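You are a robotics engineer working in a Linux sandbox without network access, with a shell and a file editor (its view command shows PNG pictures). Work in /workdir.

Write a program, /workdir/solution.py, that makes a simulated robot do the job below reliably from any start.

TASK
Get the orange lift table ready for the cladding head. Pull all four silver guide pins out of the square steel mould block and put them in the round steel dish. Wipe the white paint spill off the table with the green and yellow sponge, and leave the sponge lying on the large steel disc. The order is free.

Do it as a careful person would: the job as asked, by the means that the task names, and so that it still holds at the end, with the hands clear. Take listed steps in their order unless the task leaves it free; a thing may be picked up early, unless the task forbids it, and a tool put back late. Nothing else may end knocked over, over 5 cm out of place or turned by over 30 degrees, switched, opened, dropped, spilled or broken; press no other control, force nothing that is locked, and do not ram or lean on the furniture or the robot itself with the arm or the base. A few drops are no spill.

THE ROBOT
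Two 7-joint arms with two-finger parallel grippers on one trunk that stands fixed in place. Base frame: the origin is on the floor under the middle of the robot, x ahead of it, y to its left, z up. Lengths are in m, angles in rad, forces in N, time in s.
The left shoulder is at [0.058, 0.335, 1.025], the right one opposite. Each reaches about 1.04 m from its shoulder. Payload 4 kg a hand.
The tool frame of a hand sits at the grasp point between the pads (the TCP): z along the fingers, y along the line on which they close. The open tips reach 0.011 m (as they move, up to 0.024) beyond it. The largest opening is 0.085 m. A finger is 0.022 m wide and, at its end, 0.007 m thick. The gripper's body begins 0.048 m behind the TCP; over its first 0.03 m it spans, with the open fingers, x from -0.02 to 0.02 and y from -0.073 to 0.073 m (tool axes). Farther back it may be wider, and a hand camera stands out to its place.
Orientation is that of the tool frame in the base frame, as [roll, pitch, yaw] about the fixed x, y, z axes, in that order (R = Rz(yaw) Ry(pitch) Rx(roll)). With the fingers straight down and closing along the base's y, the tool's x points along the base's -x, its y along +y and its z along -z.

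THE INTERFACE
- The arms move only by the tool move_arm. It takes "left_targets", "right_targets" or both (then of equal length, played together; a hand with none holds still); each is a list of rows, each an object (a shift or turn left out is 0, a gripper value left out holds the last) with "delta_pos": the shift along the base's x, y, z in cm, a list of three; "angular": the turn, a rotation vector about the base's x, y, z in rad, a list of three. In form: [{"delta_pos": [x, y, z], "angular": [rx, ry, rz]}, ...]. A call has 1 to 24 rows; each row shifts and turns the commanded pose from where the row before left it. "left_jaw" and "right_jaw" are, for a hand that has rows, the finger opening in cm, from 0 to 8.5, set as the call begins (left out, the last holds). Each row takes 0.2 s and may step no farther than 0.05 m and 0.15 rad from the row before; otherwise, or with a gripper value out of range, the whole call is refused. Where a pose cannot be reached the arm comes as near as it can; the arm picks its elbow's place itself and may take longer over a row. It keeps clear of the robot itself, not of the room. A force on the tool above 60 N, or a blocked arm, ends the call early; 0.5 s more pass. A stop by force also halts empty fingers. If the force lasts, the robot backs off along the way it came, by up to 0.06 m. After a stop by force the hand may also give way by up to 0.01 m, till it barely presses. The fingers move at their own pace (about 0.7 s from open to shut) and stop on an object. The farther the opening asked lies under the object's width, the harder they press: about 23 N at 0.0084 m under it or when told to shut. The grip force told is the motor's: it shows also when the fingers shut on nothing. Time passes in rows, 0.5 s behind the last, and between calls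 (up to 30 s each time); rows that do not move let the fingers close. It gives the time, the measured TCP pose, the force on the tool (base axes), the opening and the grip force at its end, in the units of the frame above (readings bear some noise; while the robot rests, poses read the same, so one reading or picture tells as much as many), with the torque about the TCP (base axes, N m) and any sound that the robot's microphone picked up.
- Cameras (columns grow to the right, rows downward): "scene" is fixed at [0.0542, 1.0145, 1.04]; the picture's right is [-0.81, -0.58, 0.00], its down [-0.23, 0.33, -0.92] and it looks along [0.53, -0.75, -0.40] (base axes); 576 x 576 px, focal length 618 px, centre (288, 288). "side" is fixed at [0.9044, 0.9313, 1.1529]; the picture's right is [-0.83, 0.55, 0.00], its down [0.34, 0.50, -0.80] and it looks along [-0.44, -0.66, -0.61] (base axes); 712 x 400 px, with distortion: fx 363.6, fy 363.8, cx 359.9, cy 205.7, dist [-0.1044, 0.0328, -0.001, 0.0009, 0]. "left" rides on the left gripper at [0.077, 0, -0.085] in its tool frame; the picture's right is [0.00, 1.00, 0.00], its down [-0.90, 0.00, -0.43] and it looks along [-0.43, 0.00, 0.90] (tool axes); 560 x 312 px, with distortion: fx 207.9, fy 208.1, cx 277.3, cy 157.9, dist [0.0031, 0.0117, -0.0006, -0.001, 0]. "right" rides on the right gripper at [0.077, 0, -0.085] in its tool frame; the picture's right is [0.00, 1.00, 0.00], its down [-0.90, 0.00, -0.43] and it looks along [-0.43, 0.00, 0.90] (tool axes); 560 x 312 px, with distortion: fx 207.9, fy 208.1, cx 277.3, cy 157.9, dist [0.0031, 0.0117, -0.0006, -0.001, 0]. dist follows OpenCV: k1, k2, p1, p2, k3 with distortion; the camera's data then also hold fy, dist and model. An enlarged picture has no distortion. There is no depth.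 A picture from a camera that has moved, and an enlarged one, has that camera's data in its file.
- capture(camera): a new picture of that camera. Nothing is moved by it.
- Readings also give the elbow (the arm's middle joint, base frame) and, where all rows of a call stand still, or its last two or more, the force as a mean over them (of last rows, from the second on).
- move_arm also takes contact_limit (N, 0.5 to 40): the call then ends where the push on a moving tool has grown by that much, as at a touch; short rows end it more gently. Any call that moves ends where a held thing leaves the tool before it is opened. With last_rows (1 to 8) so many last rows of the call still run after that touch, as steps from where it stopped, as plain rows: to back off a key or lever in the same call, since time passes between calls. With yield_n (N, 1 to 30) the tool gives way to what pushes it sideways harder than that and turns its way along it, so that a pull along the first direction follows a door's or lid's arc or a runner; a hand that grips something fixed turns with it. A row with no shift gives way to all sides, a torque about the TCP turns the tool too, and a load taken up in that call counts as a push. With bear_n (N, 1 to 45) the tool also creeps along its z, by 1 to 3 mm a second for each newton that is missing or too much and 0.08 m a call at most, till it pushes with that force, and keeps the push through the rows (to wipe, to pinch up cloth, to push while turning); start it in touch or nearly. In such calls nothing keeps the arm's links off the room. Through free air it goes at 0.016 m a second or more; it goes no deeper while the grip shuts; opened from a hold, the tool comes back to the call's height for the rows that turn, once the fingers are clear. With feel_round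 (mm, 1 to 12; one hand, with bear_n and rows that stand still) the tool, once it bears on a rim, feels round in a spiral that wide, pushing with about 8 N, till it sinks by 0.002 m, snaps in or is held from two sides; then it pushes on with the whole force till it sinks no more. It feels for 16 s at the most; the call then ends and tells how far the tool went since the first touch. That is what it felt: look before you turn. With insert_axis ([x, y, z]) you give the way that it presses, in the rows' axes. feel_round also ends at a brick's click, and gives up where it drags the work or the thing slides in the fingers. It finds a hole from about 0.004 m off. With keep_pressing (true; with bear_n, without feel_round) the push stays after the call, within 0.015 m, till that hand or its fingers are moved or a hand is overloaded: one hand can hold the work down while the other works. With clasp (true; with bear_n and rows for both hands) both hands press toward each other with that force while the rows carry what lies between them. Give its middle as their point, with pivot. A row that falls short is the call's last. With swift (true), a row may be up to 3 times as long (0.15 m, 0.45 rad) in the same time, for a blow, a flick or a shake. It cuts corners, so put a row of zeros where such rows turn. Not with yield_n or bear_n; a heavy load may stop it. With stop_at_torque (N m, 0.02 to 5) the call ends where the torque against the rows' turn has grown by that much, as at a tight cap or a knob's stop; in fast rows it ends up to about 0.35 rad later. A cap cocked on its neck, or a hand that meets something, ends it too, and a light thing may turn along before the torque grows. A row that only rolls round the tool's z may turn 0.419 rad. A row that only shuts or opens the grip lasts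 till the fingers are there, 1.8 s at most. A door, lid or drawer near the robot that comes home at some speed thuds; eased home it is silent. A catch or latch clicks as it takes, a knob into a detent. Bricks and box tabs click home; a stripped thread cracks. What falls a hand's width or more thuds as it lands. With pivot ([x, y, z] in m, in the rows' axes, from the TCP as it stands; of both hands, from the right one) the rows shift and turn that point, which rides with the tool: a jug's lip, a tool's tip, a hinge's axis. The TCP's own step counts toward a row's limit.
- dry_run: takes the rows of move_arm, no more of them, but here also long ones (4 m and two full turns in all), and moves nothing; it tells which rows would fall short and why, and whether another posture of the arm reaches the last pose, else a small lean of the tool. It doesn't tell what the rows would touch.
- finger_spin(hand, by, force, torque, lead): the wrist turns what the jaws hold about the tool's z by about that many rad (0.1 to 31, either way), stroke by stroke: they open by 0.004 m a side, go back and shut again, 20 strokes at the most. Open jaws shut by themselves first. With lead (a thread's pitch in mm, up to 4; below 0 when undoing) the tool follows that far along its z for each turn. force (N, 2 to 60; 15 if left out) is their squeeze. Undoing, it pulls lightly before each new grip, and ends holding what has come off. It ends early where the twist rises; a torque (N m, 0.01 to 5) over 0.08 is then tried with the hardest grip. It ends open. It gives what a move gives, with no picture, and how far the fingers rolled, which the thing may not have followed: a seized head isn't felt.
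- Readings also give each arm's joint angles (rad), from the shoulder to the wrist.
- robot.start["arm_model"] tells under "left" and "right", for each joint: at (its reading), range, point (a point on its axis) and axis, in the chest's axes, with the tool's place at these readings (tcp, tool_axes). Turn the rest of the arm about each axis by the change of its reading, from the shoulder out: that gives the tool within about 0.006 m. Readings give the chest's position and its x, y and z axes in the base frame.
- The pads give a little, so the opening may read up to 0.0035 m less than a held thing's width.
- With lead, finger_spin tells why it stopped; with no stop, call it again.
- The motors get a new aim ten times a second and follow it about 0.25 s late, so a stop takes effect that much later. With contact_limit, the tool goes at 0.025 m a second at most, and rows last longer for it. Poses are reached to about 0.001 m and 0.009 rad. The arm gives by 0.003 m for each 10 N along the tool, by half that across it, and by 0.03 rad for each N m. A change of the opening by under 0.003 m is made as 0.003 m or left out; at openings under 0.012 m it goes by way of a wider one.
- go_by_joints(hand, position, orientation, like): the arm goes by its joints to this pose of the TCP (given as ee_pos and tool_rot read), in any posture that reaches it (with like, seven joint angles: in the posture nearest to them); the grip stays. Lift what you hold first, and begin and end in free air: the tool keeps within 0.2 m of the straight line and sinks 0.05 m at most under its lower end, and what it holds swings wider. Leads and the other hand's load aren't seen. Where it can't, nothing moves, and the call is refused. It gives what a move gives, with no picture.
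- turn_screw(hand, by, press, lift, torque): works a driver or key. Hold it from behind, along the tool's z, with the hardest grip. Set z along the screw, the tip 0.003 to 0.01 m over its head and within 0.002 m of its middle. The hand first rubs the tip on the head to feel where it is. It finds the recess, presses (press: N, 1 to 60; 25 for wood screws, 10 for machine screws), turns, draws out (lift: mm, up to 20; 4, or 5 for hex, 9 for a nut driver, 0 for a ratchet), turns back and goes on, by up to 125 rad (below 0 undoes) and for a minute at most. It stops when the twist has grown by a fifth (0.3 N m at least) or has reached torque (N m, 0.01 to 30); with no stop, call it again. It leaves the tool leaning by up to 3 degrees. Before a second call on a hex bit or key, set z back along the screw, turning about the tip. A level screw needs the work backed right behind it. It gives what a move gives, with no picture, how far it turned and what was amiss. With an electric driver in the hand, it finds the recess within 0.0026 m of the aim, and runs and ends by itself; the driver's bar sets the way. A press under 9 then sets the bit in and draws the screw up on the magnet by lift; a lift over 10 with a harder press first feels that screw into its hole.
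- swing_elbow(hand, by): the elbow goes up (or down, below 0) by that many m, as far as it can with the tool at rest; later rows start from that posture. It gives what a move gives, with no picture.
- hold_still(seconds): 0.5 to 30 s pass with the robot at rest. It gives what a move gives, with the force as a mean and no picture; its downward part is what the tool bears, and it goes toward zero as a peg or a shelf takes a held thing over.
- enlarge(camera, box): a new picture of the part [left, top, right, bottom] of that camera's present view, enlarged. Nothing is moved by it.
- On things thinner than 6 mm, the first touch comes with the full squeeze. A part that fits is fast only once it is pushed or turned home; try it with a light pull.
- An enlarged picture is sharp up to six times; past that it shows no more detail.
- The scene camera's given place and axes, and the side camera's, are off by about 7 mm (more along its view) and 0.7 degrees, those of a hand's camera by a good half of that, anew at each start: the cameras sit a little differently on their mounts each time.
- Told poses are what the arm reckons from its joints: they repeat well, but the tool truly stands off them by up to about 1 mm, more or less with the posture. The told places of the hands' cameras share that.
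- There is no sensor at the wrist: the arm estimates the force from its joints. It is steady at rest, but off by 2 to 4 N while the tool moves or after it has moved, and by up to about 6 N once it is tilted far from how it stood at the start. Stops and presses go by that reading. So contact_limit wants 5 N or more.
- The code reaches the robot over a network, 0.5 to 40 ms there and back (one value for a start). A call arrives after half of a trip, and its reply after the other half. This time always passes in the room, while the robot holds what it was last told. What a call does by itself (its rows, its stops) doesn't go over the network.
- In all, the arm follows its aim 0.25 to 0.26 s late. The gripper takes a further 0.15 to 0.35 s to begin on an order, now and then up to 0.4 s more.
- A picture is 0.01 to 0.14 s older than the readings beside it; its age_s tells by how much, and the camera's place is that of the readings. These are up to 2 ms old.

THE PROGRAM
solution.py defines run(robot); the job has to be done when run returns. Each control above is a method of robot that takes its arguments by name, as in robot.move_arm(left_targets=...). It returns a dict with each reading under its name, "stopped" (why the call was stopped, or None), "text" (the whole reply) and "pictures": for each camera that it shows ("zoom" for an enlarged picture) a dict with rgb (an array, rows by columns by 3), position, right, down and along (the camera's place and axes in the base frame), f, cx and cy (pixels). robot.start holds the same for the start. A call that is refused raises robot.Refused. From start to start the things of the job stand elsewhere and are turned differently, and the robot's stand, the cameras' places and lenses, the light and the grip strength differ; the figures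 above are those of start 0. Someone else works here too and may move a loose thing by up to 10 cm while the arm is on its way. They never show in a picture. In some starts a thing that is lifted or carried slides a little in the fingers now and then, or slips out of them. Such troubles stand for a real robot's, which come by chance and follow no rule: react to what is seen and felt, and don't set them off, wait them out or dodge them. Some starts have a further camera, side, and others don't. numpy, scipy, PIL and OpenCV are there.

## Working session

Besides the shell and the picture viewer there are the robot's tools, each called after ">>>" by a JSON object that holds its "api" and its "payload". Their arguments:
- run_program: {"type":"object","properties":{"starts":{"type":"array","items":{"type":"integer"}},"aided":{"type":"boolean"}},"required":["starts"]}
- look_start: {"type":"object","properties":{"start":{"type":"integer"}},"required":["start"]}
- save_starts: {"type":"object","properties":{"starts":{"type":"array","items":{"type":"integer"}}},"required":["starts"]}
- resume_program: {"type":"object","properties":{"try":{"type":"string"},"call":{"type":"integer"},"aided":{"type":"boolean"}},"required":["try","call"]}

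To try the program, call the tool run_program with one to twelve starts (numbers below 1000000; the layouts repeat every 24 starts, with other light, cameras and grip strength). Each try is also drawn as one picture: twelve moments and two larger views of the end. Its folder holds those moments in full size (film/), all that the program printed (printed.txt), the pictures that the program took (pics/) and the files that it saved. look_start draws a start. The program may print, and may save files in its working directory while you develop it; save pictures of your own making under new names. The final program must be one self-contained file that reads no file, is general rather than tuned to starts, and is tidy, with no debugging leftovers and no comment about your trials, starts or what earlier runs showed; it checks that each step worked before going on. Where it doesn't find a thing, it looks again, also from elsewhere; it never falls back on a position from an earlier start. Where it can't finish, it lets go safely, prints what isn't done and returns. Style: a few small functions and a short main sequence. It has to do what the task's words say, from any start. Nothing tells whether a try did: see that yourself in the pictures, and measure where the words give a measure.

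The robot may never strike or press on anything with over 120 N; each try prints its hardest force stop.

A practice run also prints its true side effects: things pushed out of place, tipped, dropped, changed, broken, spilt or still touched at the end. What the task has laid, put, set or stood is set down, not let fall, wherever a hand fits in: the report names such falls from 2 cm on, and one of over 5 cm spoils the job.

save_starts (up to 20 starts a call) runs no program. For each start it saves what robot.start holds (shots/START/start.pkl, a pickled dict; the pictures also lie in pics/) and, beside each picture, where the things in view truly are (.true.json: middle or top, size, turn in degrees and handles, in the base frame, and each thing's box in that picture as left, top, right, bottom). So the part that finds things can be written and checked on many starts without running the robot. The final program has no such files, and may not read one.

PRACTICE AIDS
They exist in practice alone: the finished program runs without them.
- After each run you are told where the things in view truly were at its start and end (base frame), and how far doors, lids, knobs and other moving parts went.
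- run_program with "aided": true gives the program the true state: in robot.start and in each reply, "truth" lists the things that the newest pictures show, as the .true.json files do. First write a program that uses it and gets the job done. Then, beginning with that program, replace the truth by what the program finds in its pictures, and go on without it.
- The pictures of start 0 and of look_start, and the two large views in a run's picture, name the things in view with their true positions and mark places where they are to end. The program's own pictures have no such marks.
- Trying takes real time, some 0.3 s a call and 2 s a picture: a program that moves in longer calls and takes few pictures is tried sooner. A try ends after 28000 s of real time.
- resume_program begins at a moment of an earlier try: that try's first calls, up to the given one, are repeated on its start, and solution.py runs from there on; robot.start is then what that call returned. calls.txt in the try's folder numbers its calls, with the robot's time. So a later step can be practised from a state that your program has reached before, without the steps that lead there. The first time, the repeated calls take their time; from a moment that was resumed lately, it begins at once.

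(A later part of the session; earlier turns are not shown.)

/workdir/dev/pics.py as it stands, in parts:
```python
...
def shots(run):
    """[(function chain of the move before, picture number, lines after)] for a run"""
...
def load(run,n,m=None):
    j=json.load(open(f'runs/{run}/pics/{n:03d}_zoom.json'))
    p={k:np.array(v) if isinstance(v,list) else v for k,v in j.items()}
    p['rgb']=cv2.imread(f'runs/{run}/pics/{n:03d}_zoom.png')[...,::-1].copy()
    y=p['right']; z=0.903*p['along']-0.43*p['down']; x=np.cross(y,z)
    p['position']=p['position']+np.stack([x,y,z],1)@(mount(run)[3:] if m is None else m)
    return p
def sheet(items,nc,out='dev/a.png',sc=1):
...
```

>>> {"api": "run_program", "payload": {"starts": [121,124,128,132,135,136,140,133], "aided": true}}

```text
start 121: the program ran to its end; ended at 533 s after 313 calls; force stops 0; side effects: sponge was laid on the spill, not wiped over it; picture: runs/019_start121/film.png
truly, at the start (base frame, m): guide pin middle [0.606, 0.348, 0.564], turned -135.0 degrees; steel parts dish middle [0.412, 0.131, 0.536], turned 158.0 degrees; guide pin middle [0.502, 0.232, 0.564], turned -135.0 degrees; guide pin middle [0.707, 0.257, 0.564], turned -135.0 degrees; guide pin middle [0.603, 0.141, 0.564], turned -135.0 degrees; sponge middle [0.64, 0.542, 0.531]; large steel disc middle [0.824, 0.459, 0.526], turned 161.0 degrees; mould block middle [0.605, 0.244, 0.54], turned -132.0 degrees; lift table top middle [0.635, 0.292, 0.507], slid to -0.0 (shut -0.16, open 0.16)
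truly, at the end (base frame, m): guide pin middle [0.417, 0.141, 0.538], turned -139.0 degrees; steel parts dish middle [0.404, 0.126, 0.536], turned 156.0 degrees; guide pin middle [0.37, 0.098, 0.539], turned 43.0 degrees; guide pin middle [0.397, 0.116, 0.538], turned -122.0 degrees; guide pin middle [0.439, 0.157, 0.539], turned -135.0 degrees; sponge middle [0.64, 0.542, 0.531]; large steel disc middle [0.824, 0.459, 0.526], turned 161.0 degrees; mould block middle [0.605, 0.244, 0.54], turned -132.0 degrees; lift table top middle [0.635, 0.292, 0.507], slid to -0.0 (shut -0.16, open 0.16)
truly, parts that move: lift table top slides from -160 (shut) to 160 (open) mm: -0 at the start, -0 to -0 on the way, -0 at the end; inner lift cross arm turns from -22 (shut) to 26 (open) degrees: -0 at the start, -0 to -0 on the way, -0 at the end; outer lift cross arm turns from -22 (shut) to 26 (open) degrees: -0 at the start, -0 to -0 on the way, -0 at the end; right screen wing turns from 0 (shut) to 47 (open) degrees: -0 at the start, -0 to -0 on the way, -0 at the end
move_pin: let go on the way
move_pin: the dish had to be drawn away from the pin
move_pin: let go on the way
move_pin: the dish had to be drawn away from the pin
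move_pin: the pin had to be moved into the open first
move_pin: let go over the hole
move_pin: let go on the way
Done.

start 124: the program ran to its end; ended at 318 s after 201 calls; force stops 0; side effects: pin was dropped, not set down; sponge was laid on the spill, not wiped over it; guide pin was let fall 8 cm into its place; picture: runs/019_start124/film.png
truly, at the start (base frame, m): guide pin middle [0.571, 0.312, 0.564], turned -135.0 degrees; steel parts dish middle [0.389, 0.293, 0.536], turned -140.0 degrees; guide pin middle [0.466, 0.196, 0.564], turned -135.0 degrees; guide pin middle [0.672, 0.221, 0.564], turned -135.0 degrees; guide pin middle [0.568, 0.105, 0.564], turned -135.0 degrees; sponge middle [0.621, 0.525, 0.531]; large steel disc middle [0.8, 0.33, 0.526], turned 36.0 degrees; mould block middle [0.569, 0.209, 0.54], turned -132.0 degrees; lift table top middle [0.599, 0.256, 0.507], slid to -0.0 (shut -0.16, open 0.16)
truly, at the end (base frame, m): guide pin middle [0.417, 0.285, 0.539], turned -100.0 degrees; steel parts dish middle [0.389, 0.293, 0.536], turned -140.0 degrees; guide pin middle [0.405, 0.327, 0.538], turned 99.0 degrees; guide pin middle [0.384, 0.262, 0.539], turned -102.0 degrees; guide pin middle [0.391, 0.312, 0.538], turned -99.0 degrees; sponge middle [0.621, 0.525, 0.531]; large steel disc middle [0.8, 0.33, 0.526], turned 36.0 degrees; mould block middle [0.569, 0.209, 0.54], turned -132.0 degrees; lift table top middle [0.599, 0.256, 0.507], slid to -0.0 (shut -0.16, open 0.16)
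truly, parts that move: lift table top slides from -160 (shut) to 160 (open) mm: -0 at the start, -0 to -0 on the way, -0 at the end; inner lift cross arm turns from -22 (shut) to 26 (open) degrees: -0 at the start, -0 to -0 on the way, -0 at the end; outer lift cross arm turns from -22 (shut) to 26 (open) degrees: -0 at the start, -0 to -0 on the way, -0 at the end; right screen wing turns from 0 (shut) to 47 (open) degrees: -0 at the start, -0 to -0 on the way, -0 at the end
move_pin: let go over the hole
move_pin: let go on the way
move_pin: let go on the way
move_pin: let go over the hole
Done.

start 128: the program ran to its end; ended at 1421 s after 905 calls; force stops 0; side effects: pin was dropped, not set down; pin was dropped, not set down; pin was dropped, not set down; sponge was laid on the spill, not wiped over it; guide pin was let fall 10 cm into its place; guide pin was let fall 10 cm into its place; picture: runs/019_start128/film.png
truly, at the start (base frame, m): guide pin middle [0.606, 0.277, 0.564], turned -135.0 degrees; steel parts dish middle [0.392, 0.235, 0.536], turned 49.0 degrees; guide pin middle [0.502, 0.161, 0.564], turned -135.0 degrees; guide pin middle [0.707, 0.186, 0.564], turned -135.0 degrees; guide pin middle [0.603, 0.07, 0.564], turned -135.0 degrees; sponge middle [0.745, 0.255, 0.531]; large steel disc middle [0.859, 0.398, 0.526], turned -87.0 degrees; mould block middle [0.605, 0.173, 0.54], turned -132.0 degrees; lift table top middle [0.635, 0.221, 0.507], slid to -0.0 (shut -0.16, open 0.16)
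truly, at the end (base frame, m): guide pin middle [0.515, 0.311, 0.525], turned -154.0 degrees; steel parts dish middle [0.392, 0.235, 0.536], turned 49.0 degrees; guide pin middle [0.402, 0.204, 0.538], turned 62.0 degrees; guide pin middle [0.529, 0.251, 0.524], turned 160.0 degrees; guide pin middle [0.407, 0.241, 0.538], turned -126.0 degrees; sponge middle [0.745, 0.255, 0.531]; large steel disc middle [0.859, 0.398, 0.526], turned -87.0 degrees; mould block middle [0.605, 0.173, 0.54], turned -132.0 degrees; lift table top middle [0.635, 0.221, 0.507], slid to -0.0 (shut -0.16, open 0.16); inner lift cross arm middle [0.649, 0.235, 0.322], turned to -0.0 degrees (shut -22.0, open 26.0); outer lift cross arm middle [0.649, 0.235, 0.322], turned to -0.0 degrees (shut -22.0, open 26.0)
truly, parts that move: lift table top slides from -160 (shut) to 160 (open) mm: -0 at the start, -0 to -0 on the way, -0 at the end; inner lift cross arm turns from -22 (shut) to 26 (open) degrees: -0 at the start, -0 to -0 on the way, -0 at the end; outer lift cross arm turns from -22 (shut) to 26 (open) degrees: -0 at the start, -0 to -0 on the way, -0 at the end; right screen wing turns from 0 (shut) to 47 (open) degrees: -0 at the start, -0 to -0 on the way, -0 at the end
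move_pin: let go on the way
move_pin: the pin did not come along
move_pin: the pin did not come along
move_pin: the pin did not come along
move_pin: the pin did not come along
move_pin: the pin did not come along
move_pin: let go on the way
move_pin: the pin did not come along
move_pin: the pin did not come along
move_pin: the pin did not come along
move_pin: the pin did not come along
move_pin: the pin did not come along
move_pin: let go over the hole
move_pin: let go on the way
move_pin: the pin did not come along
move_pin: the pin did not come along
move_pin: the pin did not come along
move_pin: the pin did not come along
move_pin: the pin did not come along
move_pin: the pin did not come along
move_pin: the pin did not come along
move_pin: the pin did not come along
move_pin: the pin did not come along
move_pin: the pin did not come along
move_pin: the pin did not come along
move_pin: the pin did not come along
move_pin: the pin did not come along
move_pin: the pin did not come along
move_pin: the pin did not come along
move_pin: the pin did not come along
move_pin: the pin did not come along
move_pin: the pin did not come along
move_pin: the pin did not come along
move_pin: the pin did not come along
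move_pin: the pin did not come along
move_pin: the pin did not come along
move_pin: the pin did not come along
Not done: pin 1 into the dish, pin 2 into the dish, pin 4 into the dish

start 132: the program ran to its end; ended at 1088 s after 707 calls; force stops 0; side effects: pin on the floor; pin was dropped, not set down; sponge was laid on the spill, not wiped over it; guide pin was let fall 9 cm into its place; picture: runs/019_start132/film.png
truly, at the start (base frame, m): guide pin middle [0.571, 0.312, 0.564], turned -135.0 degrees; steel parts dish middle [0.305, 0.156, 0.536], turned -22.0 degrees; guide pin middle [0.466, 0.196, 0.564], turned -135.0 degrees; guide pin middle [0.672, 0.221, 0.564], turned -135.0 degrees; guide pin middle [0.568, 0.105, 0.564], turned -135.0 degrees; sponge middle [0.74, 0.537, 0.531]; large steel disc middle [0.761, 0.337, 0.526], turned -71.0 degrees; mould block middle [0.569, 0.209, 0.54], turned -132.0 degrees; lift table top middle [0.599, 0.256, 0.507], slid to -0.0 (shut -0.16, open 0.16)
truly, at the end (base frame, m): guide pin middle [0.41, -0.062, 0.01], turned 91.0 degrees; steel parts dish middle [0.308, 0.147, 0.536], turned -24.0 degrees; guide pin middle [0.325, 0.169, 0.539], turned 72.0 degrees; guide pin middle [0.299, 0.138, 0.538], turned -128.0 degrees; guide pin middle [0.406, 0.134, 0.544], turned -136.0 degrees; sponge middle [0.74, 0.537, 0.531]; large steel disc middle [0.761, 0.337, 0.526], turned -71.0 degrees; mould block middle [0.569, 0.209, 0.54], turned -132.0 degrees; lift table top middle [0.599, 0.256, 0.507], slid to -0.0 (shut -0.16, open 0.16)
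truly, parts that move: lift table top slides from -160 (shut) to 160 (open) mm: -0 at the start, -0 to -0 on the way, -0 at the end; inner lift cross arm turns from -22 (shut) to 26 (open) degrees: -0 at the start, -0 to -0 on the way, -0 at the end; outer lift cross arm turns from -22 (shut) to 26 (open) degrees: -0 at the start, -0 to -0 on the way, -0 at the end; right screen wing turns from 0 (shut) to 47 (open) degrees: -0 at the start, -0 to -0 on the way, -0 at the end
move_pin: let go over the hole
move_pin: the dish had to be drawn away from the pin
move_pin: let go on the way
move_pin: there is no way to get the hand there
move_pin: there is no way to get the hand there
move_pin: there is no way to get the hand there
move_pin: there is no way to get the hand there
move_pin: there is no way to get the hand there
move_pin: let go over the hole
move_pin: stopped in row 4 (left hand): the held thing left the tool; the commanded pose is now the measured one
move_pin: there is no way to get the hand there
move_pin: there is no way to get the hand there
move_pin: there is no way to get the hand there
move_pin: there is no way to get the hand there
move_pin: let go on the way
move_pin: there is no way to get the hand there
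move_pin: there is no way to get the hand there
move_pin: there is no way to get the hand there
move_pin: there is no way to get the hand there
move_pin: there is no way to get the hand there
move_pin: there is no way to get the hand there
move_pin: there is no way to get the hand there
move_pin: there is no way to get the hand there
move_pin: there is no way to get the hand there
move_pin: there is no way to get the hand there
move_pin: there is no way to get the hand there
move_pin: there is no way to get the hand there
Not done: pin 2 into the dish, pin 3 into the dish

start 135: the program ran to its end; ended at 487 s after 289 calls; force stops 0; side effects: pin was dropped, not set down; sponge was laid on the spill, not wiped over it; guide pin was let fall 7 cm into its place; picture: runs/019_start135/film.png
truly, at the start (base frame, m): guide pin middle [0.606, 0.348, 0.564], turned -135.0 degrees; steel parts dish middle [0.448, 0.108, 0.536], turned -48.0 degrees; guide pin middle [0.502, 0.232, 0.564], turned -135.0 degrees; guide pin middle [0.707, 0.257, 0.564], turned -135.0 degrees; guide pin middle [0.603, 0.141, 0.564], turned -135.0 degrees; sponge middle [0.629, 0.567, 0.531]; large steel disc middle [0.787, 0.432, 0.526], turned -13.0 degrees; mould block middle [0.605, 0.244, 0.54], turned -132.0 degrees; lift table top middle [0.635, 0.292, 0.507], slid to -0.0 (shut -0.16, open 0.16)
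truly, at the end (base frame, m): guide pin middle [0.452, 0.118, 0.538], turned 62.0 degrees; steel parts dish middle [0.437, 0.096, 0.536], turned -49.0 degrees; guide pin middle [0.466, 0.135, 0.539], turned 57.0 degrees; guide pin middle [0.432, 0.088, 0.538], turned -116.0 degrees; guide pin middle [0.407, 0.069, 0.539], turned -129.0 degrees; sponge middle [0.629, 0.567, 0.531]; large steel disc middle [0.787, 0.432, 0.526], turned -13.0 degrees; mould block middle [0.605, 0.244, 0.54], turned -132.0 degrees; lift table top middle [0.635, 0.292, 0.507], slid to -0.0 (shut -0.16, open 0.16)
truly, parts that move: lift table top slides from -160 (shut) to 160 (open) mm: -0 at the start, -0 to -0 on the way, -0 at the end; inner lift cross arm turns from -22 (shut) to 26 (open) degrees: -0 at the start, -0 to -0 on the way, -0 at the end; outer lift cross arm turns from -22 (shut) to 26 (open) degrees: -0 at the start, -0 to -0 on the way, -0 at the end; right screen wing turns from 0 (shut) to 47 (open) degrees: -0 at the start, -0 to -0 on the way, -0 at the end
move_pin: let go on the way
move_pin: the dish had to be drawn away from the pin
move_pin: the pin had to be moved into the open first
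move_pin: let go over the hole
move_pin: let go on the way
move_pin: let go on the way
Done.

start 136: the program ran to its end; ended at 286 s after 172 calls; force stops 0; side effects: sponge was laid on the spill, not wiped over it; picture: runs/019_start136/film.png
truly, at the start (base frame, m): guide pin middle [0.642, 0.312, 0.564], turned -135.0 degrees; steel parts dish middle [0.457, 0.072, 0.536], turned 121.0 degrees; guide pin middle [0.537, 0.196, 0.564], turned -135.0 degrees; guide pin middle [0.743, 0.221, 0.564], turned -135.0 degrees; guide pin middle [0.638, 0.105, 0.564], turned -135.0 degrees; sponge middle [0.74, 0.588, 0.531]; large steel disc middle [0.835, 0.442, 0.526], turned 44.0 degrees; mould block middle [0.64, 0.209, 0.54], turned -132.0 degrees; lift table top middle [0.67, 0.256, 0.507], slid to -0.0 (shut -0.16, open 0.16)
truly, at the end (base frame, m): guide pin middle [0.459, 0.085, 0.538], turned -126.0 degrees; steel parts dish middle [0.457, 0.072, 0.536], turned 121.0 degrees; guide pin middle [0.476, 0.097, 0.539], turned -109.0 degrees; guide pin middle [0.446, 0.065, 0.539], turned -132.0 degrees; guide pin middle [0.434, 0.047, 0.538], turned -123.0 degrees; sponge middle [0.74, 0.588, 0.531]; large steel disc middle [0.835, 0.442, 0.526], turned 44.0 degrees; mould block middle [0.64, 0.209, 0.54], turned -132.0 degrees; lift table top middle [0.67, 0.256, 0.507], slid to -0.0 (shut -0.16, open 0.16)
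truly, parts that move: lift table top slides from -160 (shut) to 160 (open) mm: -0 at the start, -0 to -0 on the way, -0 at the end; inner lift cross arm turns from -22 (shut) to 26 (open) degrees: -0 at the start, -0 to -0 on the way, -0 at the end; outer lift cross arm turns from -22 (shut) to 26 (open) degrees: -0 at the start, -0 to -0 on the way, -0 at the end; right screen wing turns from 0 (shut) to 47 (open) degrees: -0 at the start, -0 to -0 on the way, -0 at the end
move_pin: let go on the way
move_pin: let go over the hole
move_pin: let go on the way
move_pin: let go over the hole
Done.

start 140: the program ran to its end; ended at 935 s after 655 calls; force stops 0; side effects: pin was dropped, not set down; sponge was laid on the spill, not wiped over it; guide pin was let fall 7 cm into its place; picture: runs/019_start140/film.png
truly, at the start (base frame, m): guide pin middle [0.571, 0.312, 0.564], turned -135.0 degrees; steel parts dish middle [0.334, 0.255, 0.536], turned 137.0 degrees; guide pin middle [0.466, 0.196, 0.564], turned -135.0 degrees; guide pin middle [0.672, 0.221, 0.564], turned -135.0 degrees; guide pin middle [0.568, 0.105, 0.564], turned -135.0 degrees; sponge middle [0.614, 0.547, 0.531]; large steel disc middle [0.682, 0.386, 0.526], turned -47.0 degrees; mould block middle [0.569, 0.209, 0.54], turned -132.0 degrees; lift table top middle [0.599, 0.256, 0.507], slid to -0.0 (shut -0.16, open 0.16)
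truly, at the end (base frame, m): guide pin middle [0.317, 0.214, 0.538], turned -108.0 degrees; steel parts dish middle [0.334, 0.255, 0.536], turned 137.0 degrees; guide pin middle [0.397, 0.299, 0.525], turned -157.0 degrees; guide pin middle [0.332, 0.246, 0.539], turned -106.0 degrees; guide pin middle [0.428, 0.051, 0.525], turned -106.0 degrees; sponge middle [0.614, 0.547, 0.531]; large steel disc middle [0.682, 0.386, 0.526], turned -47.0 degrees; mould block middle [0.569, 0.209, 0.54], turned -132.0 degrees; lift table top middle [0.599, 0.256, 0.507], slid to -0.0 (shut -0.16, open 0.16)
truly, parts that move: lift table top slides from -160 (shut) to 160 (open) mm: -0 at the start, -0 to -0 on the way, -0 at the end; inner lift cross arm turns from -22 (shut) to 26 (open) degrees: -0 at the start, -0 to -0 on the way, -0 at the end; outer lift cross arm turns from -22 (shut) to 26 (open) degrees: -0 at the start, -0 to -0 on the way, -0 at the end; right screen wing turns from 0 (shut) to 47 (open) degrees: -0 at the start, -0 to -0 on the way, -0 at the end
move_pin: let go over the hole
move_pin: there is no way to get the hand there
move_pin: there is no way to get the hand there
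move_pin: there is no way to get the hand there
move_pin: there is no way to get the hand there
move_pin: there is no way to get the hand there
move_pin: let go over the hole
move_pin: let go on the way
move_pin: there is no way to get the hand there
move_pin: there is no way to get the hand there
move_pin: there is no way to get the hand there
move_pin: there is no way to get the hand there
move_pin: there is no way to get the hand there
move_pin: let go on the way
move_pin: there is no way to get the hand there
move_pin: there is no way to get the hand there
move_pin: there is no way to get the hand there
move_pin: there is no way to get the hand there
move_pin: there is no way to get the hand there
move_pin: there is no way to get the hand there
move_pin: there is no way to get the hand there
move_pin: there is no way to get the hand there
move_pin: there is no way to get the hand there
move_pin: there is no way to get the hand there
move_pin: there is no way to get the hand there
move_pin: there is no way to get the hand there
Not done: pin 1 into the dish, pin 3 into the dish

start 133: the program ran to its end; ended at 450 s after 275 calls; force stops 0; side effects: sponge was laid on the spill, not wiped over it; picture: runs/019_start133/film.png
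truly, at the start (base frame, m): guide pin middle [0.606, 0.277, 0.564], turned -135.0 degrees; steel parts dish middle [0.349, 0.197, 0.536], turned 135.0 degrees; guide pin middle [0.502, 0.161, 0.564], turned -135.0 degrees; guide pin middle [0.707, 0.186, 0.564], turned -135.0 degrees; guide pin middle [0.603, 0.07, 0.564], turned -135.0 degrees; sponge middle [0.657, 0.468, 0.531]; large steel disc middle [0.906, 0.281, 0.526], turned 24.0 degrees; mould block middle [0.605, 0.173, 0.54], turned -132.0 degrees; lift table top middle [0.635, 0.221, 0.507], slid to -0.0 (shut -0.16, open 0.16)
truly, at the end (base frame, m): guide pin middle [0.321, 0.16, 0.539], turned 71.0 degrees; steel parts dish middle [0.343, 0.196, 0.536], turned 138.0 degrees; guide pin middle [0.355, 0.223, 0.538], turned -111.0 degrees; guide pin middle [0.337, 0.184, 0.538], turned -122.0 degrees; guide pin middle [0.34, 0.208, 0.538], turned -119.0 degrees; sponge middle [0.657, 0.468, 0.531]; large steel disc middle [0.906, 0.281, 0.526], turned 24.0 degrees; mould block middle [0.605, 0.173, 0.54], turned -132.0 degrees; lift table top middle [0.635, 0.221, 0.507], slid to -0.0 (shut -0.16, open 0.16)
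truly, parts that move: lift table top slides from -160 (shut) to 160 (open) mm: -0 at the start, -0 to -0 on the way, -0 at the end; inner lift cross arm turns from -22 (shut) to 26 (open) degrees: -0 at the start, -0 to -0 on the way, -0 at the end; outer lift cross arm turns from -22 (shut) to 26 (open) degrees: -0 at the start, -0 to -0 on the way, -0 at the end; right screen wing turns from 0 (shut) to 47 (open) degrees: -0 at the start, -0 to -0 on the way, -0 at the end
move_pin: let go on the way
move_pin: the dish had to be drawn away from the pin
move_pin: let go on the way
move_pin: let go over the hole
move_pin: let go over the hole
move_pin: something is in the way
Done.
```

```bash
cd /workdir; cat dev/tr.py | head -30; cat dev/crop.py; cat dev/pics.py; grep -n "DROP\|TROUBLE" runs/019_start128/trace.txt | cut -c1-260 | head -20
```

```text
import sys,re
run=sys.argv[1]; L=open(f'runs/{run}/trace.txt').read().split('\n')
pat=sys.argv[2] if len(sys.argv)>2 else r'DROP|TROUBLE|match pin \[|dish change|FAKE|take<pick|come_round<pick.*contact|pin light'
lo,hi=(int(sys.argv[3]),int(sys.argv[4])) if len(sys.argv)>3 else (0,9999)
n=0; last=''
for l in L:
    m=re.match(r'#(\d+)',l)
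    if m: n=int(m[1])
    if lo<=n<=hi and re.search(pat,l):
        l=re.sub(r'\s+',' ',l)[:190]
        print(('' if m else f'({n}) ')+l)
import sys,glob; sys.path.insert(0,'dev')
from pics import *
def crop(r,P,part=0.4,size=300,scale=1800):
    nums=sorted(int(f.split('/')[-1][:3]) for f in glob.glob(f'runs/{r}/pics/*_zoom.png')); best=[]
    for n in nums[int(len(nums)*part):]:
        p=load(r,n); d=np.array(P)-p['position']; z=d@p['along']
        u,v=p['cx']+p['f']*(d@p['right'])/z,p['cy']+p['f']*(d@p['down'])/z
        if 40<u<520 and 30<v<280: best.append((p['f']/z*(-d[2]/np.linalg.norm(d))**4+n*1e-3,n,u,v,p,p['f']/z))
    if not best: return ('none',np.zeros((size,size,3)))
    _,n,u,v,p,sc=max(best,key=lambda b:b[0]); k=scale/sc
    M=np.array([[k,0,size/2-k*u],[0,k,size/2-k*v]])
    return (f'{r[-3:]}:{n} {P}',cv2.warpAffine(p['rgb'],M,(size,size),flags=cv2.INTER_CUBIC))
import re,json,cv2,numpy as np
def shots(run):
    """[(function chain of the move before, picture number, lines after)] for a run"""
    import glob
    nums=sorted(int(f.split('/')[-1][:3]) for f in glob.glob(f'runs/{run}/pics/*_zoom.png'))
    L=open(f'runs/{run}/trace.txt').read().split('\n'); out=[]
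    for i,l in enumerate(L):
        if ' enlarge ' in l:
            after=[]
            for m in L[i+1:]:
                if m.startswith('#'): break
                after.append(m)
            prev=[m for m in L[:i] if m.startswith('#') and 'enlarge' not in m]
            out.append([prev[-1].split()[2] if prev else '',after])
    return [(o[0],n,o[1]) for o,n in zip(out,nums[-len(out):])]
def mount(run):
    for l in open(f'runs/{run}/trace.txt'):
        if l.startswith('calib'): return np.array([float(x) for x in re.findall(r'-?\d+\.\d*(?:e-?\d+)?',l)[:6]])
    return np.zeros(6)
def load(run,n,m=None):
    j=json.load(open(f'runs/{run}/pics/{n:03d}_zoom.json'))
    p={k:np.array(v) if isinstance(v,list) else v for k,v in j.items()}
    p['rgb']=cv2.imread(f'runs/{run}/pics/{n:03d}_zoom.png')[...,::-1].copy()
    y=p['right']; z=0.903*p['along']-0.43*p['down']; x=np.cross(y,z)
    p['position']=p['position']+np.stack([x,y,z],1)@(mount(run)[3:] if m is None else m)
    return p
def sheet(items,nc,out='dev/a.png',sc=1):
    ims=[]
    for label,a in items:
        a=np.ascontiguousarray(a if a.ndim==3 else np.dstack([a]*3)).astype('u1')
        a=cv2.resize(a,None,fx=sc,fy=sc,interpolation=cv2.INTER_AREA if sc<1 else cv2.INTER_CUBIC)
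        cv2.putText(a,str(label),(3,13),0,0.45,(0,255,255),1); ims.append(a)
    h=max(a.shape[0] for a in ims);w=max(a.shape[1] for a in ims)
    ims=[np.pad(a,((0,h-a.shape[0]),(0,w-a.shape[1]),(0,0))) for a in ims]
    while len(ims)%nc: ims.append(ims[0]*0)
    cv2.imwrite(out,np.vstack([np.hstack(ims[i:i+nc]) for i in range(0,len(ims),nc)])[:,:,::-1])
if __name__=='__main__':
    import sys
    pat,nc,sc=sys.argv[1],int(sys.argv[2]),float(sys.argv[3])
    items=[]
    for run in sys.argv[4:]:
        run=run.rstrip('/').split('/')[-1]
        for fn,n,after in shots(run):
            if re.search(pat,fn+' '+' '.join(after)):
                a=load(run,n)['rgb']
                items.append((f'{run[9:]}:{n} {after[-1][-22:] if after else ""}',a[:,100:460]))
    sheet(items,nc,sc=sc)
50:DROP way [0.4168 0.2283 0.6685] [([0.606, 0.277, 0.564], 0), ([0.403, 0.207, 0.539], 87), ([0.707, 0.186, 0.564], 0), ([0.603, 0.07, 0.564], 0)]
51:TROUBLE move_pin let go on the way
86:TROUBLE move_pin the pin did not come along
125:TROUBLE move_pin the pin did not come along
161:TROUBLE move_pin the pin did not come along
197:TROUBLE move_pin the pin did not come along
233:TROUBLE move_pin the pin did not come along
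248:DROP way [0.4889 0.2482 0.6647] [([0.514, 0.31, 0.525], 87), ([0.403, 0.207, 0.539], 87), ([0.707, 0.186, 0.564], 0), ([0.603, 0.07, 0.564], 0)]
249:TROUBLE move_pin let go on the way
284:TROUBLE move_pin the pin did not come along
323:TROUBLE move_pin the pin did not come along
359:TROUBLE move_pin the pin did not come along
395:TROUBLE move_pin the pin did not come along
431:TROUBLE move_pin the pin did not come along
444:DROP hole [0.5916 0.0721 0.6519] [([0.516, 0.311, 0.525], 87), ([0.403, 0.207, 0.539], 87), ([0.707, 0.186, 0.564], 0), ([0.624, 0.081, 0.574], 85)]
445:TROUBLE move_pin let go over the hole
498:DROP way [0.4165 0.2274 0.6688] [([0.515, 0.311, 0.525], 87), ([0.402, 0.204, 0.538], 87), ([0.529, 0.251, 0.524], 87), ([0.407, 0.241, 0.538], 87)]
499:TROUBLE move_pin let go on the way
534:TROUBLE move_pin the pin did not come along
573:TROUBLE move_pin the pin did not come along
```

```bash
cd /workdir; sed -n 40,126p runs/019_start128/trace.txt | tr -s ' ' | cut -c1-230
```

```text
#25 55.7 jaw<come_round<pull_pin 2 {'left_jaw': 5.0} [0.4498, 0.1815, 0.8228] [-3.138, -0.217, -0.381] F [0.8, -1.0, -0.8] w 0.05 0.0 J [-0.0, 0.5, -0.5, 2.1, 0.7, 0.4, -0.7] 
#26 57.8 follow2<travel<come_round 5 [0.4954, 0.1631, 0.659] [3.136, -0.518, -0.367] F [1.3, -0.5, -0.8] w 0.05 0.0 J [0.7, 1.1, 0.4, 2.3, 0.4, -0.8, -0.6] 
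#27 61.0 follow2<come_round<pull_pin 13 {'contact_limit': 12} [0.4951, 0.1635, 0.5982] [3.14, -0.522, -0.375] F [0.5, -1.0, -0.2] w 0.05 0.0 J [0.7, 1.3, 0.4, 2.2, 0.3, -0.9, -0.6] 
#28 62.5 jaw<take<take2 2 {'left_jaw': 0.0} [0.495, 0.1636, 0.5983] [3.14, -0.522, -0.375] F [0.8, -0.9, -0.3] w 0.021 36.5 J [0.7, 1.3, 0.4, 2.2, 0.3, -0.9, -0.6] 
#29 64.8 follow2<take<take2 9 {'contact_limit': 30} [0.4951, 0.1633, 0.6372] [3.142, -0.52, -0.375] F [1.4, -0.7, -2.4] w 0.021 36.8 J [0.7, 1.2, 0.4, 2.3, 0.4, -0.8, -0.6] 
#30 65.7 follow2<rise<travel 2 [0.4949, 0.1641, 0.6596] [3.142, -0.52, -0.375] F [2.1, -0.7, -3.7] w 0.021 36.8 J [0.7, 1.1, 0.4, 2.3, 0.4, -0.8, -0.6] 
#31 67.9 follow2<travel<look 7 [0.434, 0.213, 0.6675] [3.14, 0.285, -0.313] F [1.8, 0.0, -0.8] w 0.021 36.2 J [0.0, 1.1, -0.4, 1.7, 0.5, 0.8, -0.4] 
#32 69.3 follow2<travel<look 2 {'left_jaw': 4.5} [0.4168, 0.2283, 0.6685] [3.142, 0.51, -0.286] F [1.3, -0.7, 1.4] w 0.044 0.0 J [0.0, 1.2, -0.4, 1.5, 0.4, 1.1, -0.4] 
 TEXT ['heard: thud']
#33 70.2 jaw<report<follow2 2 {'left_jaw': 4.5} [0.4168, 0.2283, 0.6685] [3.142, 0.51, -0.286] F [1.3, -0.6, 1.5] w 0.044 0.2 J [0.0, 1.2, -0.4, 1.5, 0.4, 1.1, -0.4] 
DROP way [0.4168 0.2283 0.6685] [([0.606, 0.277, 0.564], 0), ([0.403, 0.207, 0.539], 87), ([0.707, 0.186, 0.564], 0), ([0.603, 0.07, 0.564], 0)]
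TROUBLE move_pin let go on the way
#34 72.3 follow2<travel<look 7 [0.4494, 0.1807, 0.8229] [-3.136, -0.213, -0.377] F [-1.3, 1.0, -0.9] w 0.045 0.1 J [0.1, 0.5, -0.4, 2.1, 0.6, 0.4, -0.6] 
#35 enlarge {'camera': 'left', 'box': [244, 74, 309, 141]}
match pin 1 [0.4956 0.1671 0.5922 0. ] 0.086 0.085
#36 74.2 follow2<travel<look 7 [0.4512, 0.137, 0.8229] [3.133, -0.214, 0.426] F [0.0, 0.5, -0.7] w 0.045 0.0 J [0.5, 0.5, -0.1, 2.0, 0.5, 0.5, -1.4] 
#37 enlarge {'camera': 'left', 'box': [244, 74, 309, 141]}
match pin 1 [0.4961 0.1679 0.5922 0. ] 0.09 0.083
#38 76.2 follow2<travel<look 7 [0.5442, 0.1907, 0.8689] [-3.142, -0.148, -0.285] F [-0.4, 0.2, -0.9] w 0.045 0.0 J [-0.0, 0.6, -0.5, 1.7, 0.4, 0.8, -0.4] 
#39 enlarge {'camera': 'left', 'box': [168, 0, 386, 192]}
match mould block [0.6062 0.1738 0.5642 0.8398] 0.922 0.889
#40 78.1 follow2<travel<look 4 [0.4494, 0.1808, 0.8229] [-3.135, -0.215, -0.374] F [1.1, -1.2, 0.2] w 0.045 0.0 J [0.1, 0.5, -0.4, 2.1, 0.6, 0.4, -0.5] 
#41 enlarge {'camera': 'left', 'box': [244, 74, 309, 141]}
match pin 1 [0.4908 0.1586 0.6122 0. ] 0.211 0.209
#42 79.4 follow2<travel<look 4 [0.5446, 0.1913, 0.8682] [3.136, -0.14, -0.291] F [0.4, 0.3, -1.6] w 0.045 0.1 J [-0.1, 0.6, -0.5, 1.7, 0.4, 0.8, -0.4] 
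#43 enlarge {'camera': 'left', 'box': [184, 0, 369, 179]}
match pin [0.5564 0.1607 0.5732 0.8369] 0.117 0.111
#44 81.7 follow2<travel<look 3 [0.4609, 0.2158, 0.8369] [-3.14, -0.448, -0.286] F [0.5, -1.9, -0.9] w 0.045 0.1 J [0.4, 0.4, 0.2, 2.4, 0.7, -0.1, -0.7] 
#45 enlarge {'camera': 'left', 'box': [184, 0, 369, 179]}
match pin [0.6421 0.1948 0.5732 2.4097] 0.151 0.13
#46 84.8 follow2<travel<look 6 [0.6338, 0.1638, 0.8734] [3.14, 0.155, -0.288] F [-0.9, 0.9, -0.1] w 0.045 0.0 J [0.2, 1.0, -0.2, 0.9, 0.1, 1.4, -0.1] 
#47 enlarge {'camera': 'left', 'box': [184, 0, 369, 179]}
match pin [0.5463 0.1776 0.5732 0.8419] 0.183 0.178
#48 87.1 follow2<travel<look 5 [0.4911, 0.1953, 0.8053] [-3.138, -0.22, -0.311] F [1.7, 0.2, 0.5] w 0.045 0.1 J [0.0, 0.6, -0.4, 2.0, 0.6, 0.4, -0.6] 
#49 enlarge {'camera': 'left', 'box': [232, 60, 322, 153]}
match pin [0.5141 0.1787 0.6222 0. ] 0.183 0.182
match pin [0.5781 0.173 0.5732 2.4033] 0.089 0.08
#50 89.1 follow2<travel<look 4 [0.5711, 0.1692, 0.8085] [3.14, 0.143, -0.363] F [-1.1, 0.5, -0.5] w 0.045 0.0 J [0.1, 0.9, -0.5, 1.3, 0.4, 1.2, -0.2] 
#51 enlarge {'camera': 'left', 'box': [232, 60, 322, 153]}
match pin [0.5202 0.1546 0.6222 0. ] 0.232 0.231
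match pin [0.5464 0.1789 0.5732 0.837 ] 0.216 0.201
#52 90.9 jaw<come_round<pick_up_pin 2 {'left_jaw': 4.5} [0.5709, 0.1696, 0.8082] [-3.14, 0.141, -0.363] F [-0.9, -0.9, 0.3] w 0.045 0.0 J [0.1, 0.9, -0.5, 1.3, 0.4, 1.1, -0.2] 
#53 94.8 follow2<travel<come_round 17 [0.5472, 0.1775, 0.6592] [3.136, -0.003, -2.3] F [0.3, -0.9, -0.1] w 0.045 0.0 J [-0.1, 1.2, -0.7, 1.6, 1.0, 0.8, 1.2] 
#54 98.1 follow2<come_round<pick_up_pin 14 {'contact_limit': 12} [0.5457, 0.1795, 0.59] [-3.136, 0.002, -2.298] F [-0.3, -0.9, 0.5] w 0.045 0.0 J [-0.1, 1.3, -0.6, 1.6, 1.1, 0.7, 1.1] 
#55 99.6 jaw<take<take2 2 {'left_jaw': 0.0} [0.5458, 0.1795, 0.5902] [-3.136, 0.002, -2.306] F [0.2, -1.0, 0.7] w 0.0 27.1 J [-0.1, 1.3, -0.6, 1.6, 1.1, 0.7, 1.2] 
#56 101.1 jaw<take<take2 2 {'left_jaw': 3.0} [0.5458, 0.1796, 0.5902] [-3.136, 0.002, -2.306] F [0.2, -0.9, 0.7] w 0.03 0.0 J [-0.1, 1.3, -0.6, 1.6, 1.1, 0.7, 1.2] 
TROUBLE move_pin the pin did not come along
#57 102.4 follow2<rise<free_hand 4 [0.546, 0.1796, 0.6593] [-3.135, 0.003, -2.306] F [1.9, -0.2, -0.5] w 0.03 0.1 J [-0.1, 1.2, -0.7, 1.6, 1.1, 0.8, 1.2] 
#58 105.1 follow2<unwind<attempt 11 [0.5821, 0.4767, 0.8786] [-3.135, 0.001, -2.306] F [1.2, -0.9, -0.7] w 0.03 0.0 J [-0.8, 0.9, -1.0, 1.4, 0.8, 1.2, 2.0] 
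#59 go_by_joints {'hand': 'left', 'position': [0.5821, 0.4767, 0.878], 'orientation': [-3.141, 0.0, -3.142], 'like': [0.045, 0.747, 0.576, 1.417, -0.426, 1.105, -2.539]}
#60 124.2 follow2<travel<look 24 [0.4717, 0.231, 0.8328] [-3.136, -0.175, 0.229] F [1.1, 1.6, -1.1] w 0.03 0.0 J [0.2, 0.5, -0.1, 2.0, 0.3, 0.5, -0.8] 
#61 125.7 follow2<travel<look 5 [0.4486, 0.1808, 0.8228] [-3.14, -0.215, -0.379] F [0.0, 0.5, -0.6] w 0.03 0.1 J [0.2, 0.5, -0.3, 2.1, 0.4, 0.3, -0.4] 
#62 enlarge {'camera': 'left', 'box': [244, 74, 309, 141]}
match pin 1 [0.4954 0.1669 0.5922 0. ] 0.099 0.097
#63 127.7 follow2<travel<look 7 [0.4514, 0.1369, 0.8228] [3.141, -0.211, 0.426] F [-0.2, 0.0, -1.0] w 0.03 0.1 J [0.6, 0.5, 0.1, 2.0, 0.3, 0.5, -1.2] 
#64 enlarge {'camera': 'left', 'box': [244, 74, 309, 141]}
match pin 1 [0.4959 0.1676 0.5922 0. ] 0.094 0.09
#65 129.6 follow2<travel<look 7 [0.5445, 0.1908, 0.8692] [3.141, -0.141, -0.29] F [0.0, -2.0, -0.4] w 0.03 0.1 J [0.1, 0.6, -0.3, 1.7, 0.3, 0.7, -0.2] 
#66 enlarge {'camera': 'left', 'box': [168, 0, 386, 192]}
match mould block [0.6064 0.1732 0.5642 0.84 ] 0.923 0.899
#67 131.4 follow2<travel<look 4 [0.4498, 0.1812, 0.8224] [-3.136, -0.222, -0.372] F [1.3, -1.0, -1.1] w 0.03 0.0 J [0.2, 0.5, -0.2, 2.1, 0.4, 0.3, -0.4] 
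#68 enlarge {'camera': 'left', 'box': [244, 74, 309, 141]}
match pin 1 [0.4905 0.159 0.6122 0. ] 0.218 0.216
#69 132.8 follow2<travel<look 4 [0.5452, 0.1913, 0.8692] [3.135, -0.138, -0.283] F [-0.5, -2.5, -0.5] w 0.03 0.0 J [0.0, 0.6, -0.3, 1.7, 0.3, 0.7, -0.2] 
#70 enlarge {'camera': 'left', 'box': [184, 0, 369, 179]}
match pin [0.5564 0.1606 0.5732 0.8399] 0.112 0.106
#71 135.0 follow2<travel<look 3 [0.4606, 0.215, 0.8369] [-3.14, -0.45, -0.291] F [1.6, -0.9, -0.4] w 0.03 0.0 J [0.3, 0.4, 0.1, 2.4, 0.5, -0.1, -0.5] 
#72 enlarge {'camera': 'left', 'box': [184, 0, 369, 179]}
match pin [0.6415 0.1948 0.5732 2.4087] 0.157 0.129
#73 137.7 follow2<travel<look 6 [0.6325, 0.1642, 0.8739] [3.14, 0.153, -0.286] F [-0.1, 0.6, -0.6] w 0.03 0.2 J [0.2, 1.0, -0.1, 0.9, 0.1, 1.4, -0.0] 
#74 enlarge {'camera': 'left', 'box': [184, 0, 369, 179]}
match pin [0.5461 0.1775 0.5732 0.8421] 0.182 0.176
#75 139.9 follow2<travel<look 5 [0.4929, 0.1956, 0.8039] [-3.14, -0.215, -0.314] F [2.3, -0.1, -1.3] w 0.03 0.0 J [0.0, 0.6, -0.4, 2.0, 0.6, 0.4, -0.5] 
#76 enlarge {'camera': 'left', 'box': [232, 60, 322, 153]}
match pin [0.5146 0.1783 0.6222 0. ] 0.179 0.179
match pin [0.5785 0.1727 0.5732 2.4047] 0.09 0.073
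#77 141.9 follow2<travel<look 4 [0.57, 0.1686, 0.8089] [-3.14, 0.138, -0.36] F [0.6, -0.9, -0.6] w 0.03 0.1 J [0.1, 0.9, -0.5, 1.3, 0.4, 1.1, -0.2] 
#78 enlarge {'camera': 'left', 'box': [232, 60, 322, 153]}
match pin [0.5198 0.1542 0.6222 0. ] 0.229 0.226
match pin [0.5448 0.1766 0.5732 0.8358] 0.219 0.204
#79 144.1 jaw<come_round<pick_up_pin 2 {'left_jaw': 4.5} [0.5702, 0.1685, 0.8089] [-3.138, 0.134, -0.36] F [-0.2, -0.5, -0.2] w 0.045 0.0 J [0.1, 0.9, -0.5, 1.3, 0.4, 1.1, -0.2] 
#80 148.0 follow2<travel<come_round 17 [0.5447, 0.1769, 0.6595] [3.141, 0.003, -2.309] F [-0.9, -1.2, -0.9] w 0.045 0.1 J [-0.1, 1.2, -0.7, 1.6, 1.0, 0.8, 1.2] 
#81 151.3 follow2<come_round<pick_up_pin 14 {'contact_limit': 12} [0.5441, 0.177, 0.5904] [3.141, 0.003, -2.307] F [0.3, -2.6, 0.1] w 0.045 0.0 J [-0.1, 1.3, -0.6, 1.6, 1.1, 0.7, 1.2] 
#82 152.8 jaw<take<take2 2 {'left_jaw': 0.0} [0.5445, 0.1768, 0.5908] [3.14, -0.004, -2.301] F [-0.3, 0.2, -1.8] w 0.0 29.7 J [-0.1, 1.3, -0.6, 1.6, 1.1, 0.7, 1.2] 
#83 154.3 jaw<take<take2 2 {'left_jaw': 3.0} [0.5445, 0.1768, 0.5908] [3.14, -0.004, -2.301] F [-0.4, 0.2, -1.8] w 0.03 0.0 J [-0.1, 1.3, -0.6, 1.6, 1.1, 0.7, 1.2] 
TROUBLE move_pin the pin did not come along
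#84 155.6 follow2<rise<travel 4 [0.5448, 0.177, 0.6592] [3.141, -0.002, -2.301] F [0.5, -0.2, -0.6] w 0.03 0.0 J [-0.1, 1.2, -0.7, 1.6, 1.0, 0.8, 1.2] 
```

```bash
cd /workdir; python3 - <<'E'
import sys; sys.path.insert(0,'dev')
from pics import *
r='019_start128'
S=shots(r)
items=[]
for fn,n,after in S:
    if after and after[0].startswith('match pin [') and len(items)<6:
        items.append((f'{n} {after[-1][-40:]}',load(r,n)['rgb']))
sheet(items,2,sc=1)
E
```

```text
(no output)
```

View /workdir/dev/a.png

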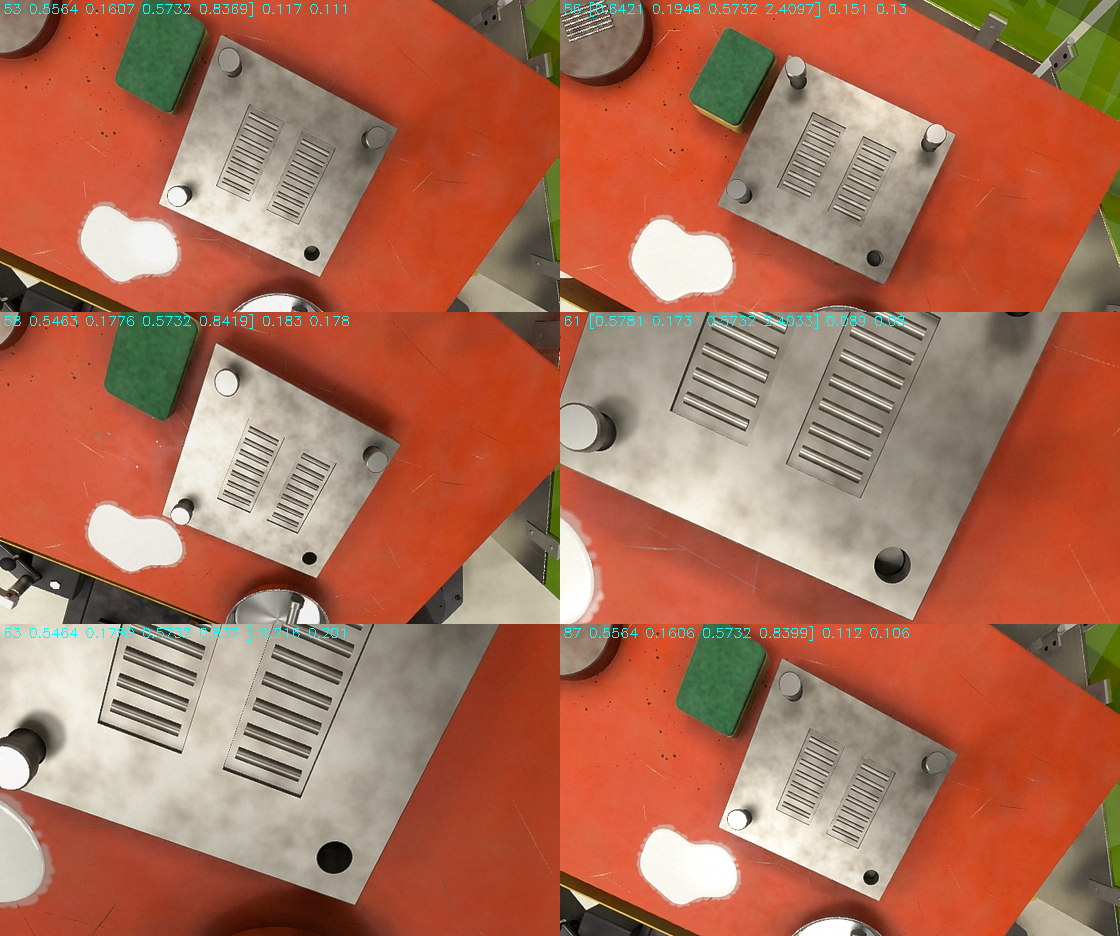

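```bash
cd /workdir; python3 dev/tr.py 019_start132 'DROP|TROUBLE|match pin \[|match dish|draw_dish|dish change' 0 135; echo; grep DROP runs/019_start132/trace.txt | cut -c1-250; echo; python3 dev/tr.py 019_start140 'DROP|TROUBLE|match pin \[|match dish|draw_dish|dish change' 20 75; grep DROP runs/019_start140/trace.txt | cut -c1-250
```

```text
(18) match dish [0.3099 0.1549 0.5559 0. ] 0.889 0.88
(20) match dish [0.3051 0.1544 0.5559 0. ] 0.911 0.882
(32) DROP hole [0.4628 0.1977 0.6546] [([0.571, 0.312, 0.564], 0), ([0.376, 0.241, 0.525], 87), ([0.672, 0.221, 0.564], 0), ([0.568, 0.105, 0.564], 0)]
(32) TROUBLE move_pin let go over the hole
(42) match pin [0.5578 0.2364 0.5729 0.8346] 0.084 0.085
(44) match pin [0.5837 0.2479 0.5729 2.4107] 0.108 0.101
(46) match pin [0.5335 0.1865 0.5729 0.8364] 0.13 0.129
(52) match dish [0.3062 0.155 0.5559 0. ] 0.908 0.89
(54) match pin [0.3764 0.2428 0.5229 2.8976] 0.519 0.522
(56) match pin [0.3598 0.2228 0.5719 0. ] 0.162 0.162
(56) match pin [0.3757 0.241 0.5229 2.8861] 0.537 0.54
#57 102.5 jaw<come_round<draw_dish 2 {'left_jaw': 0.0} [0.3551, 0.249, 0.7588] [-3.141, -0.063, -0.283] F [-0.2, -0.3, 0.3] w 0.0 19.7 J [0.2, 0.6, -0.0, 2.4, 0.1, 0.1, -0.0] 
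#59 108.2 follow2<come_round<draw_dish 17 {'contact_limit': 12} [0.3126, 0.1051, 0.5734] [3.14, 0.0, -0.729] F [0.4, -0.1, 0.8] w 0.0 18.9 J [0.7, 1.2, 0.0, 2.1, 0.1, -0.1, -0.1] 
#60 111.2 follow2<draw_dish<find_fallen_pin 12 {'contact_limit': 20} [0.3201, 0.0605, 0.5742] [-3.141, 0.002, -0.729] F [-0.7, 0.7, 2.4] w 0.0 19.6 J [0.8, 1.1, 0.0, 2.0, 0.0, -0.0, -0.1] 
#61 111.9 follow2<draw_dish<find_fallen_pin 1 [0.3201, 0.0629, 0.5761] [3.138, -0.005, -0.729] F [-1.0, -2.6, 5.8] w 0.0 19.3 J [0.8, 1.1, -0.0, 2.0, 0.0, -0.0, -0.1] 
(61) TROUBLE move_pin the dish had to be drawn away from the pin
(67) match dish [0.3092 0.1457 0.5559 0. ] 0.917 0.916
(79) match pin [0.5574 0.2363 0.5729 0.8328] 0.08 0.081
(81) match pin [0.5833 0.2483 0.5729 2.4104] 0.112 0.1
(83) match pin [0.5495 0.1713 0.5729 0.8311] 0.136 0.133
(89) match dish [0.3086 0.1455 0.5559 0. ] 0.913 0.908
(91) match pin [0.3763 0.2423 0.5229 2.877 ] 0.521 0.525
(93) match pin [0.3951 0.2496 0.5719 0. ] 0.139 0.137
(93) match pin [0.3759 0.2409 0.5229 2.9007] 0.557 0.541
(101) match dish [0.3075 0.1443 0.5559 0. ] 0.935 0.894
(108) match dish [0.3083 0.1458 0.5559 0. ] 0.916 0.881
(110) dish change 642.75
(121) DROP way [0.3738 0.1265 0.6668] [([0.571, 0.312, 0.564], 0), ([0.325, 0.169, 0.539], 87), ([0.672, 0.221, 0.564], 0), ([0.407, 0.134, 0.544], 1)]
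(121) TROUBLE move_pin let go on the way
(131) match pin [0.558 0.2374 0.5729 0.8466] 0.079 0.077
(133) match pin [0.6082 0.2273 0.5729 2.4087] 0.107 0.098
(135) match pin [0.5322 0.1864 0.5729 0.847 ] 0.129 0.126

DROP hole [0.4628 0.1977 0.6546] [([0.571, 0.312, 0.564], 0), ([0.376, 0.241, 0.525], 87), ([0.672, 0.221, 0.564], 0), ([0.568, 0.105, 0.564], 0)]
DROP way [0.3738 0.1265 0.6668] [([0.571, 0.312, 0.564], 0), ([0.325, 0.169, 0.539], 87), ([0.672, 0.221, 0.564], 0), ([0.407, 0.134, 0.544], 1)]
DROP hole [0.5617 0.3165 0.6502] [([0.577, 0.292, 0.574], 85), ([0.325, 0.169, 0.539], 87), ([0.672, 0.221, 0.564], 0), ([0.406, 0.134, 0.544], 0)]
DROP way [0.5539 0.1921 0.6613] [([0.41, -0.062, 0.01], 87), ([0.325, 0.169, 0.539], 87), ([0.588, 0.223, 0.573], 87), ([0.406, 0.134, 0.544], 0)]

(20) match dish [0.3326 0.2546 0.5576 0. ] 0.922 0.905
(32) DROP hole [0.4583 0.1959 0.6415] [([0.571, 0.312, 0.564], 0), ([0.397, 0.299, 0.525], 87), ([0.672, 0.221, 0.564], 0), ([0.568, 0.105, 0.564], 0)]
(32) TROUBLE move_pin let go over the hole
(43) match pin [0.5556 0.2368 0.5746 0.8304] 0.086 0.09
(45) match pin [0.5824 0.2474 0.5746 2.3999] 0.121 0.114
(47) match pin [0.5228 0.195 0.5746 0.8356] 0.15 0.145
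(53) match dish [0.3328 0.2537 0.5576 0. ] 0.821 0.81
(55) match pin [0.3934 0.2982 0.5246 1.8843] 0.664 0.664
(57) match pin [0.3693 0.2992 0.5736 0. ] 0.253 0.253
(57) match pin [0.3947 0.2986 0.5246 1.8662] 0.766 0.75
(57) TROUBLE move_pin there is no way to get the hand there
(70) match pin [0.5488 0.2118 0.5746 0.8304] 0.092 0.089
(72) match pin [0.6068 0.2255 0.5746 2.3975] 0.127 0.114
(74) match pin [0.5483 0.1711 0.5746 0.8197] 0.147 0.144
DROP hole [0.4583 0.1959 0.6415] [([0.571, 0.312, 0.564], 0), ([0.397, 0.299, 0.525], 87), ([0.672, 0.221, 0.564], 0), ([0.568, 0.105, 0.564], 0)]
DROP hole [0.5626 0.3126 0.6381] [([0.571, 0.311, 0.564], 0), ([0.397, 0.299, 0.525], 87), ([0.672, 0.221, 0.564], 0), ([0.568, 0.105, 0.564], 0)]
DROP way [0.4571 0.178  0.6645] [([0.319, 0.221, 0.539], 87), ([0.397, 0.299, 0.525], 87), ([0.672, 0.221, 0.564], 0), ([0.432, 0.062, 0.525], 87)]
DROP way [0.5268 0.2334 0.6642] [([0.319, 0.221, 0.539], 87), ([0.397, 0.299, 0.525], 87), ([0.55, 0.249, 0.574], 85), ([0.428, 0.051, 0.525], 87)]
```

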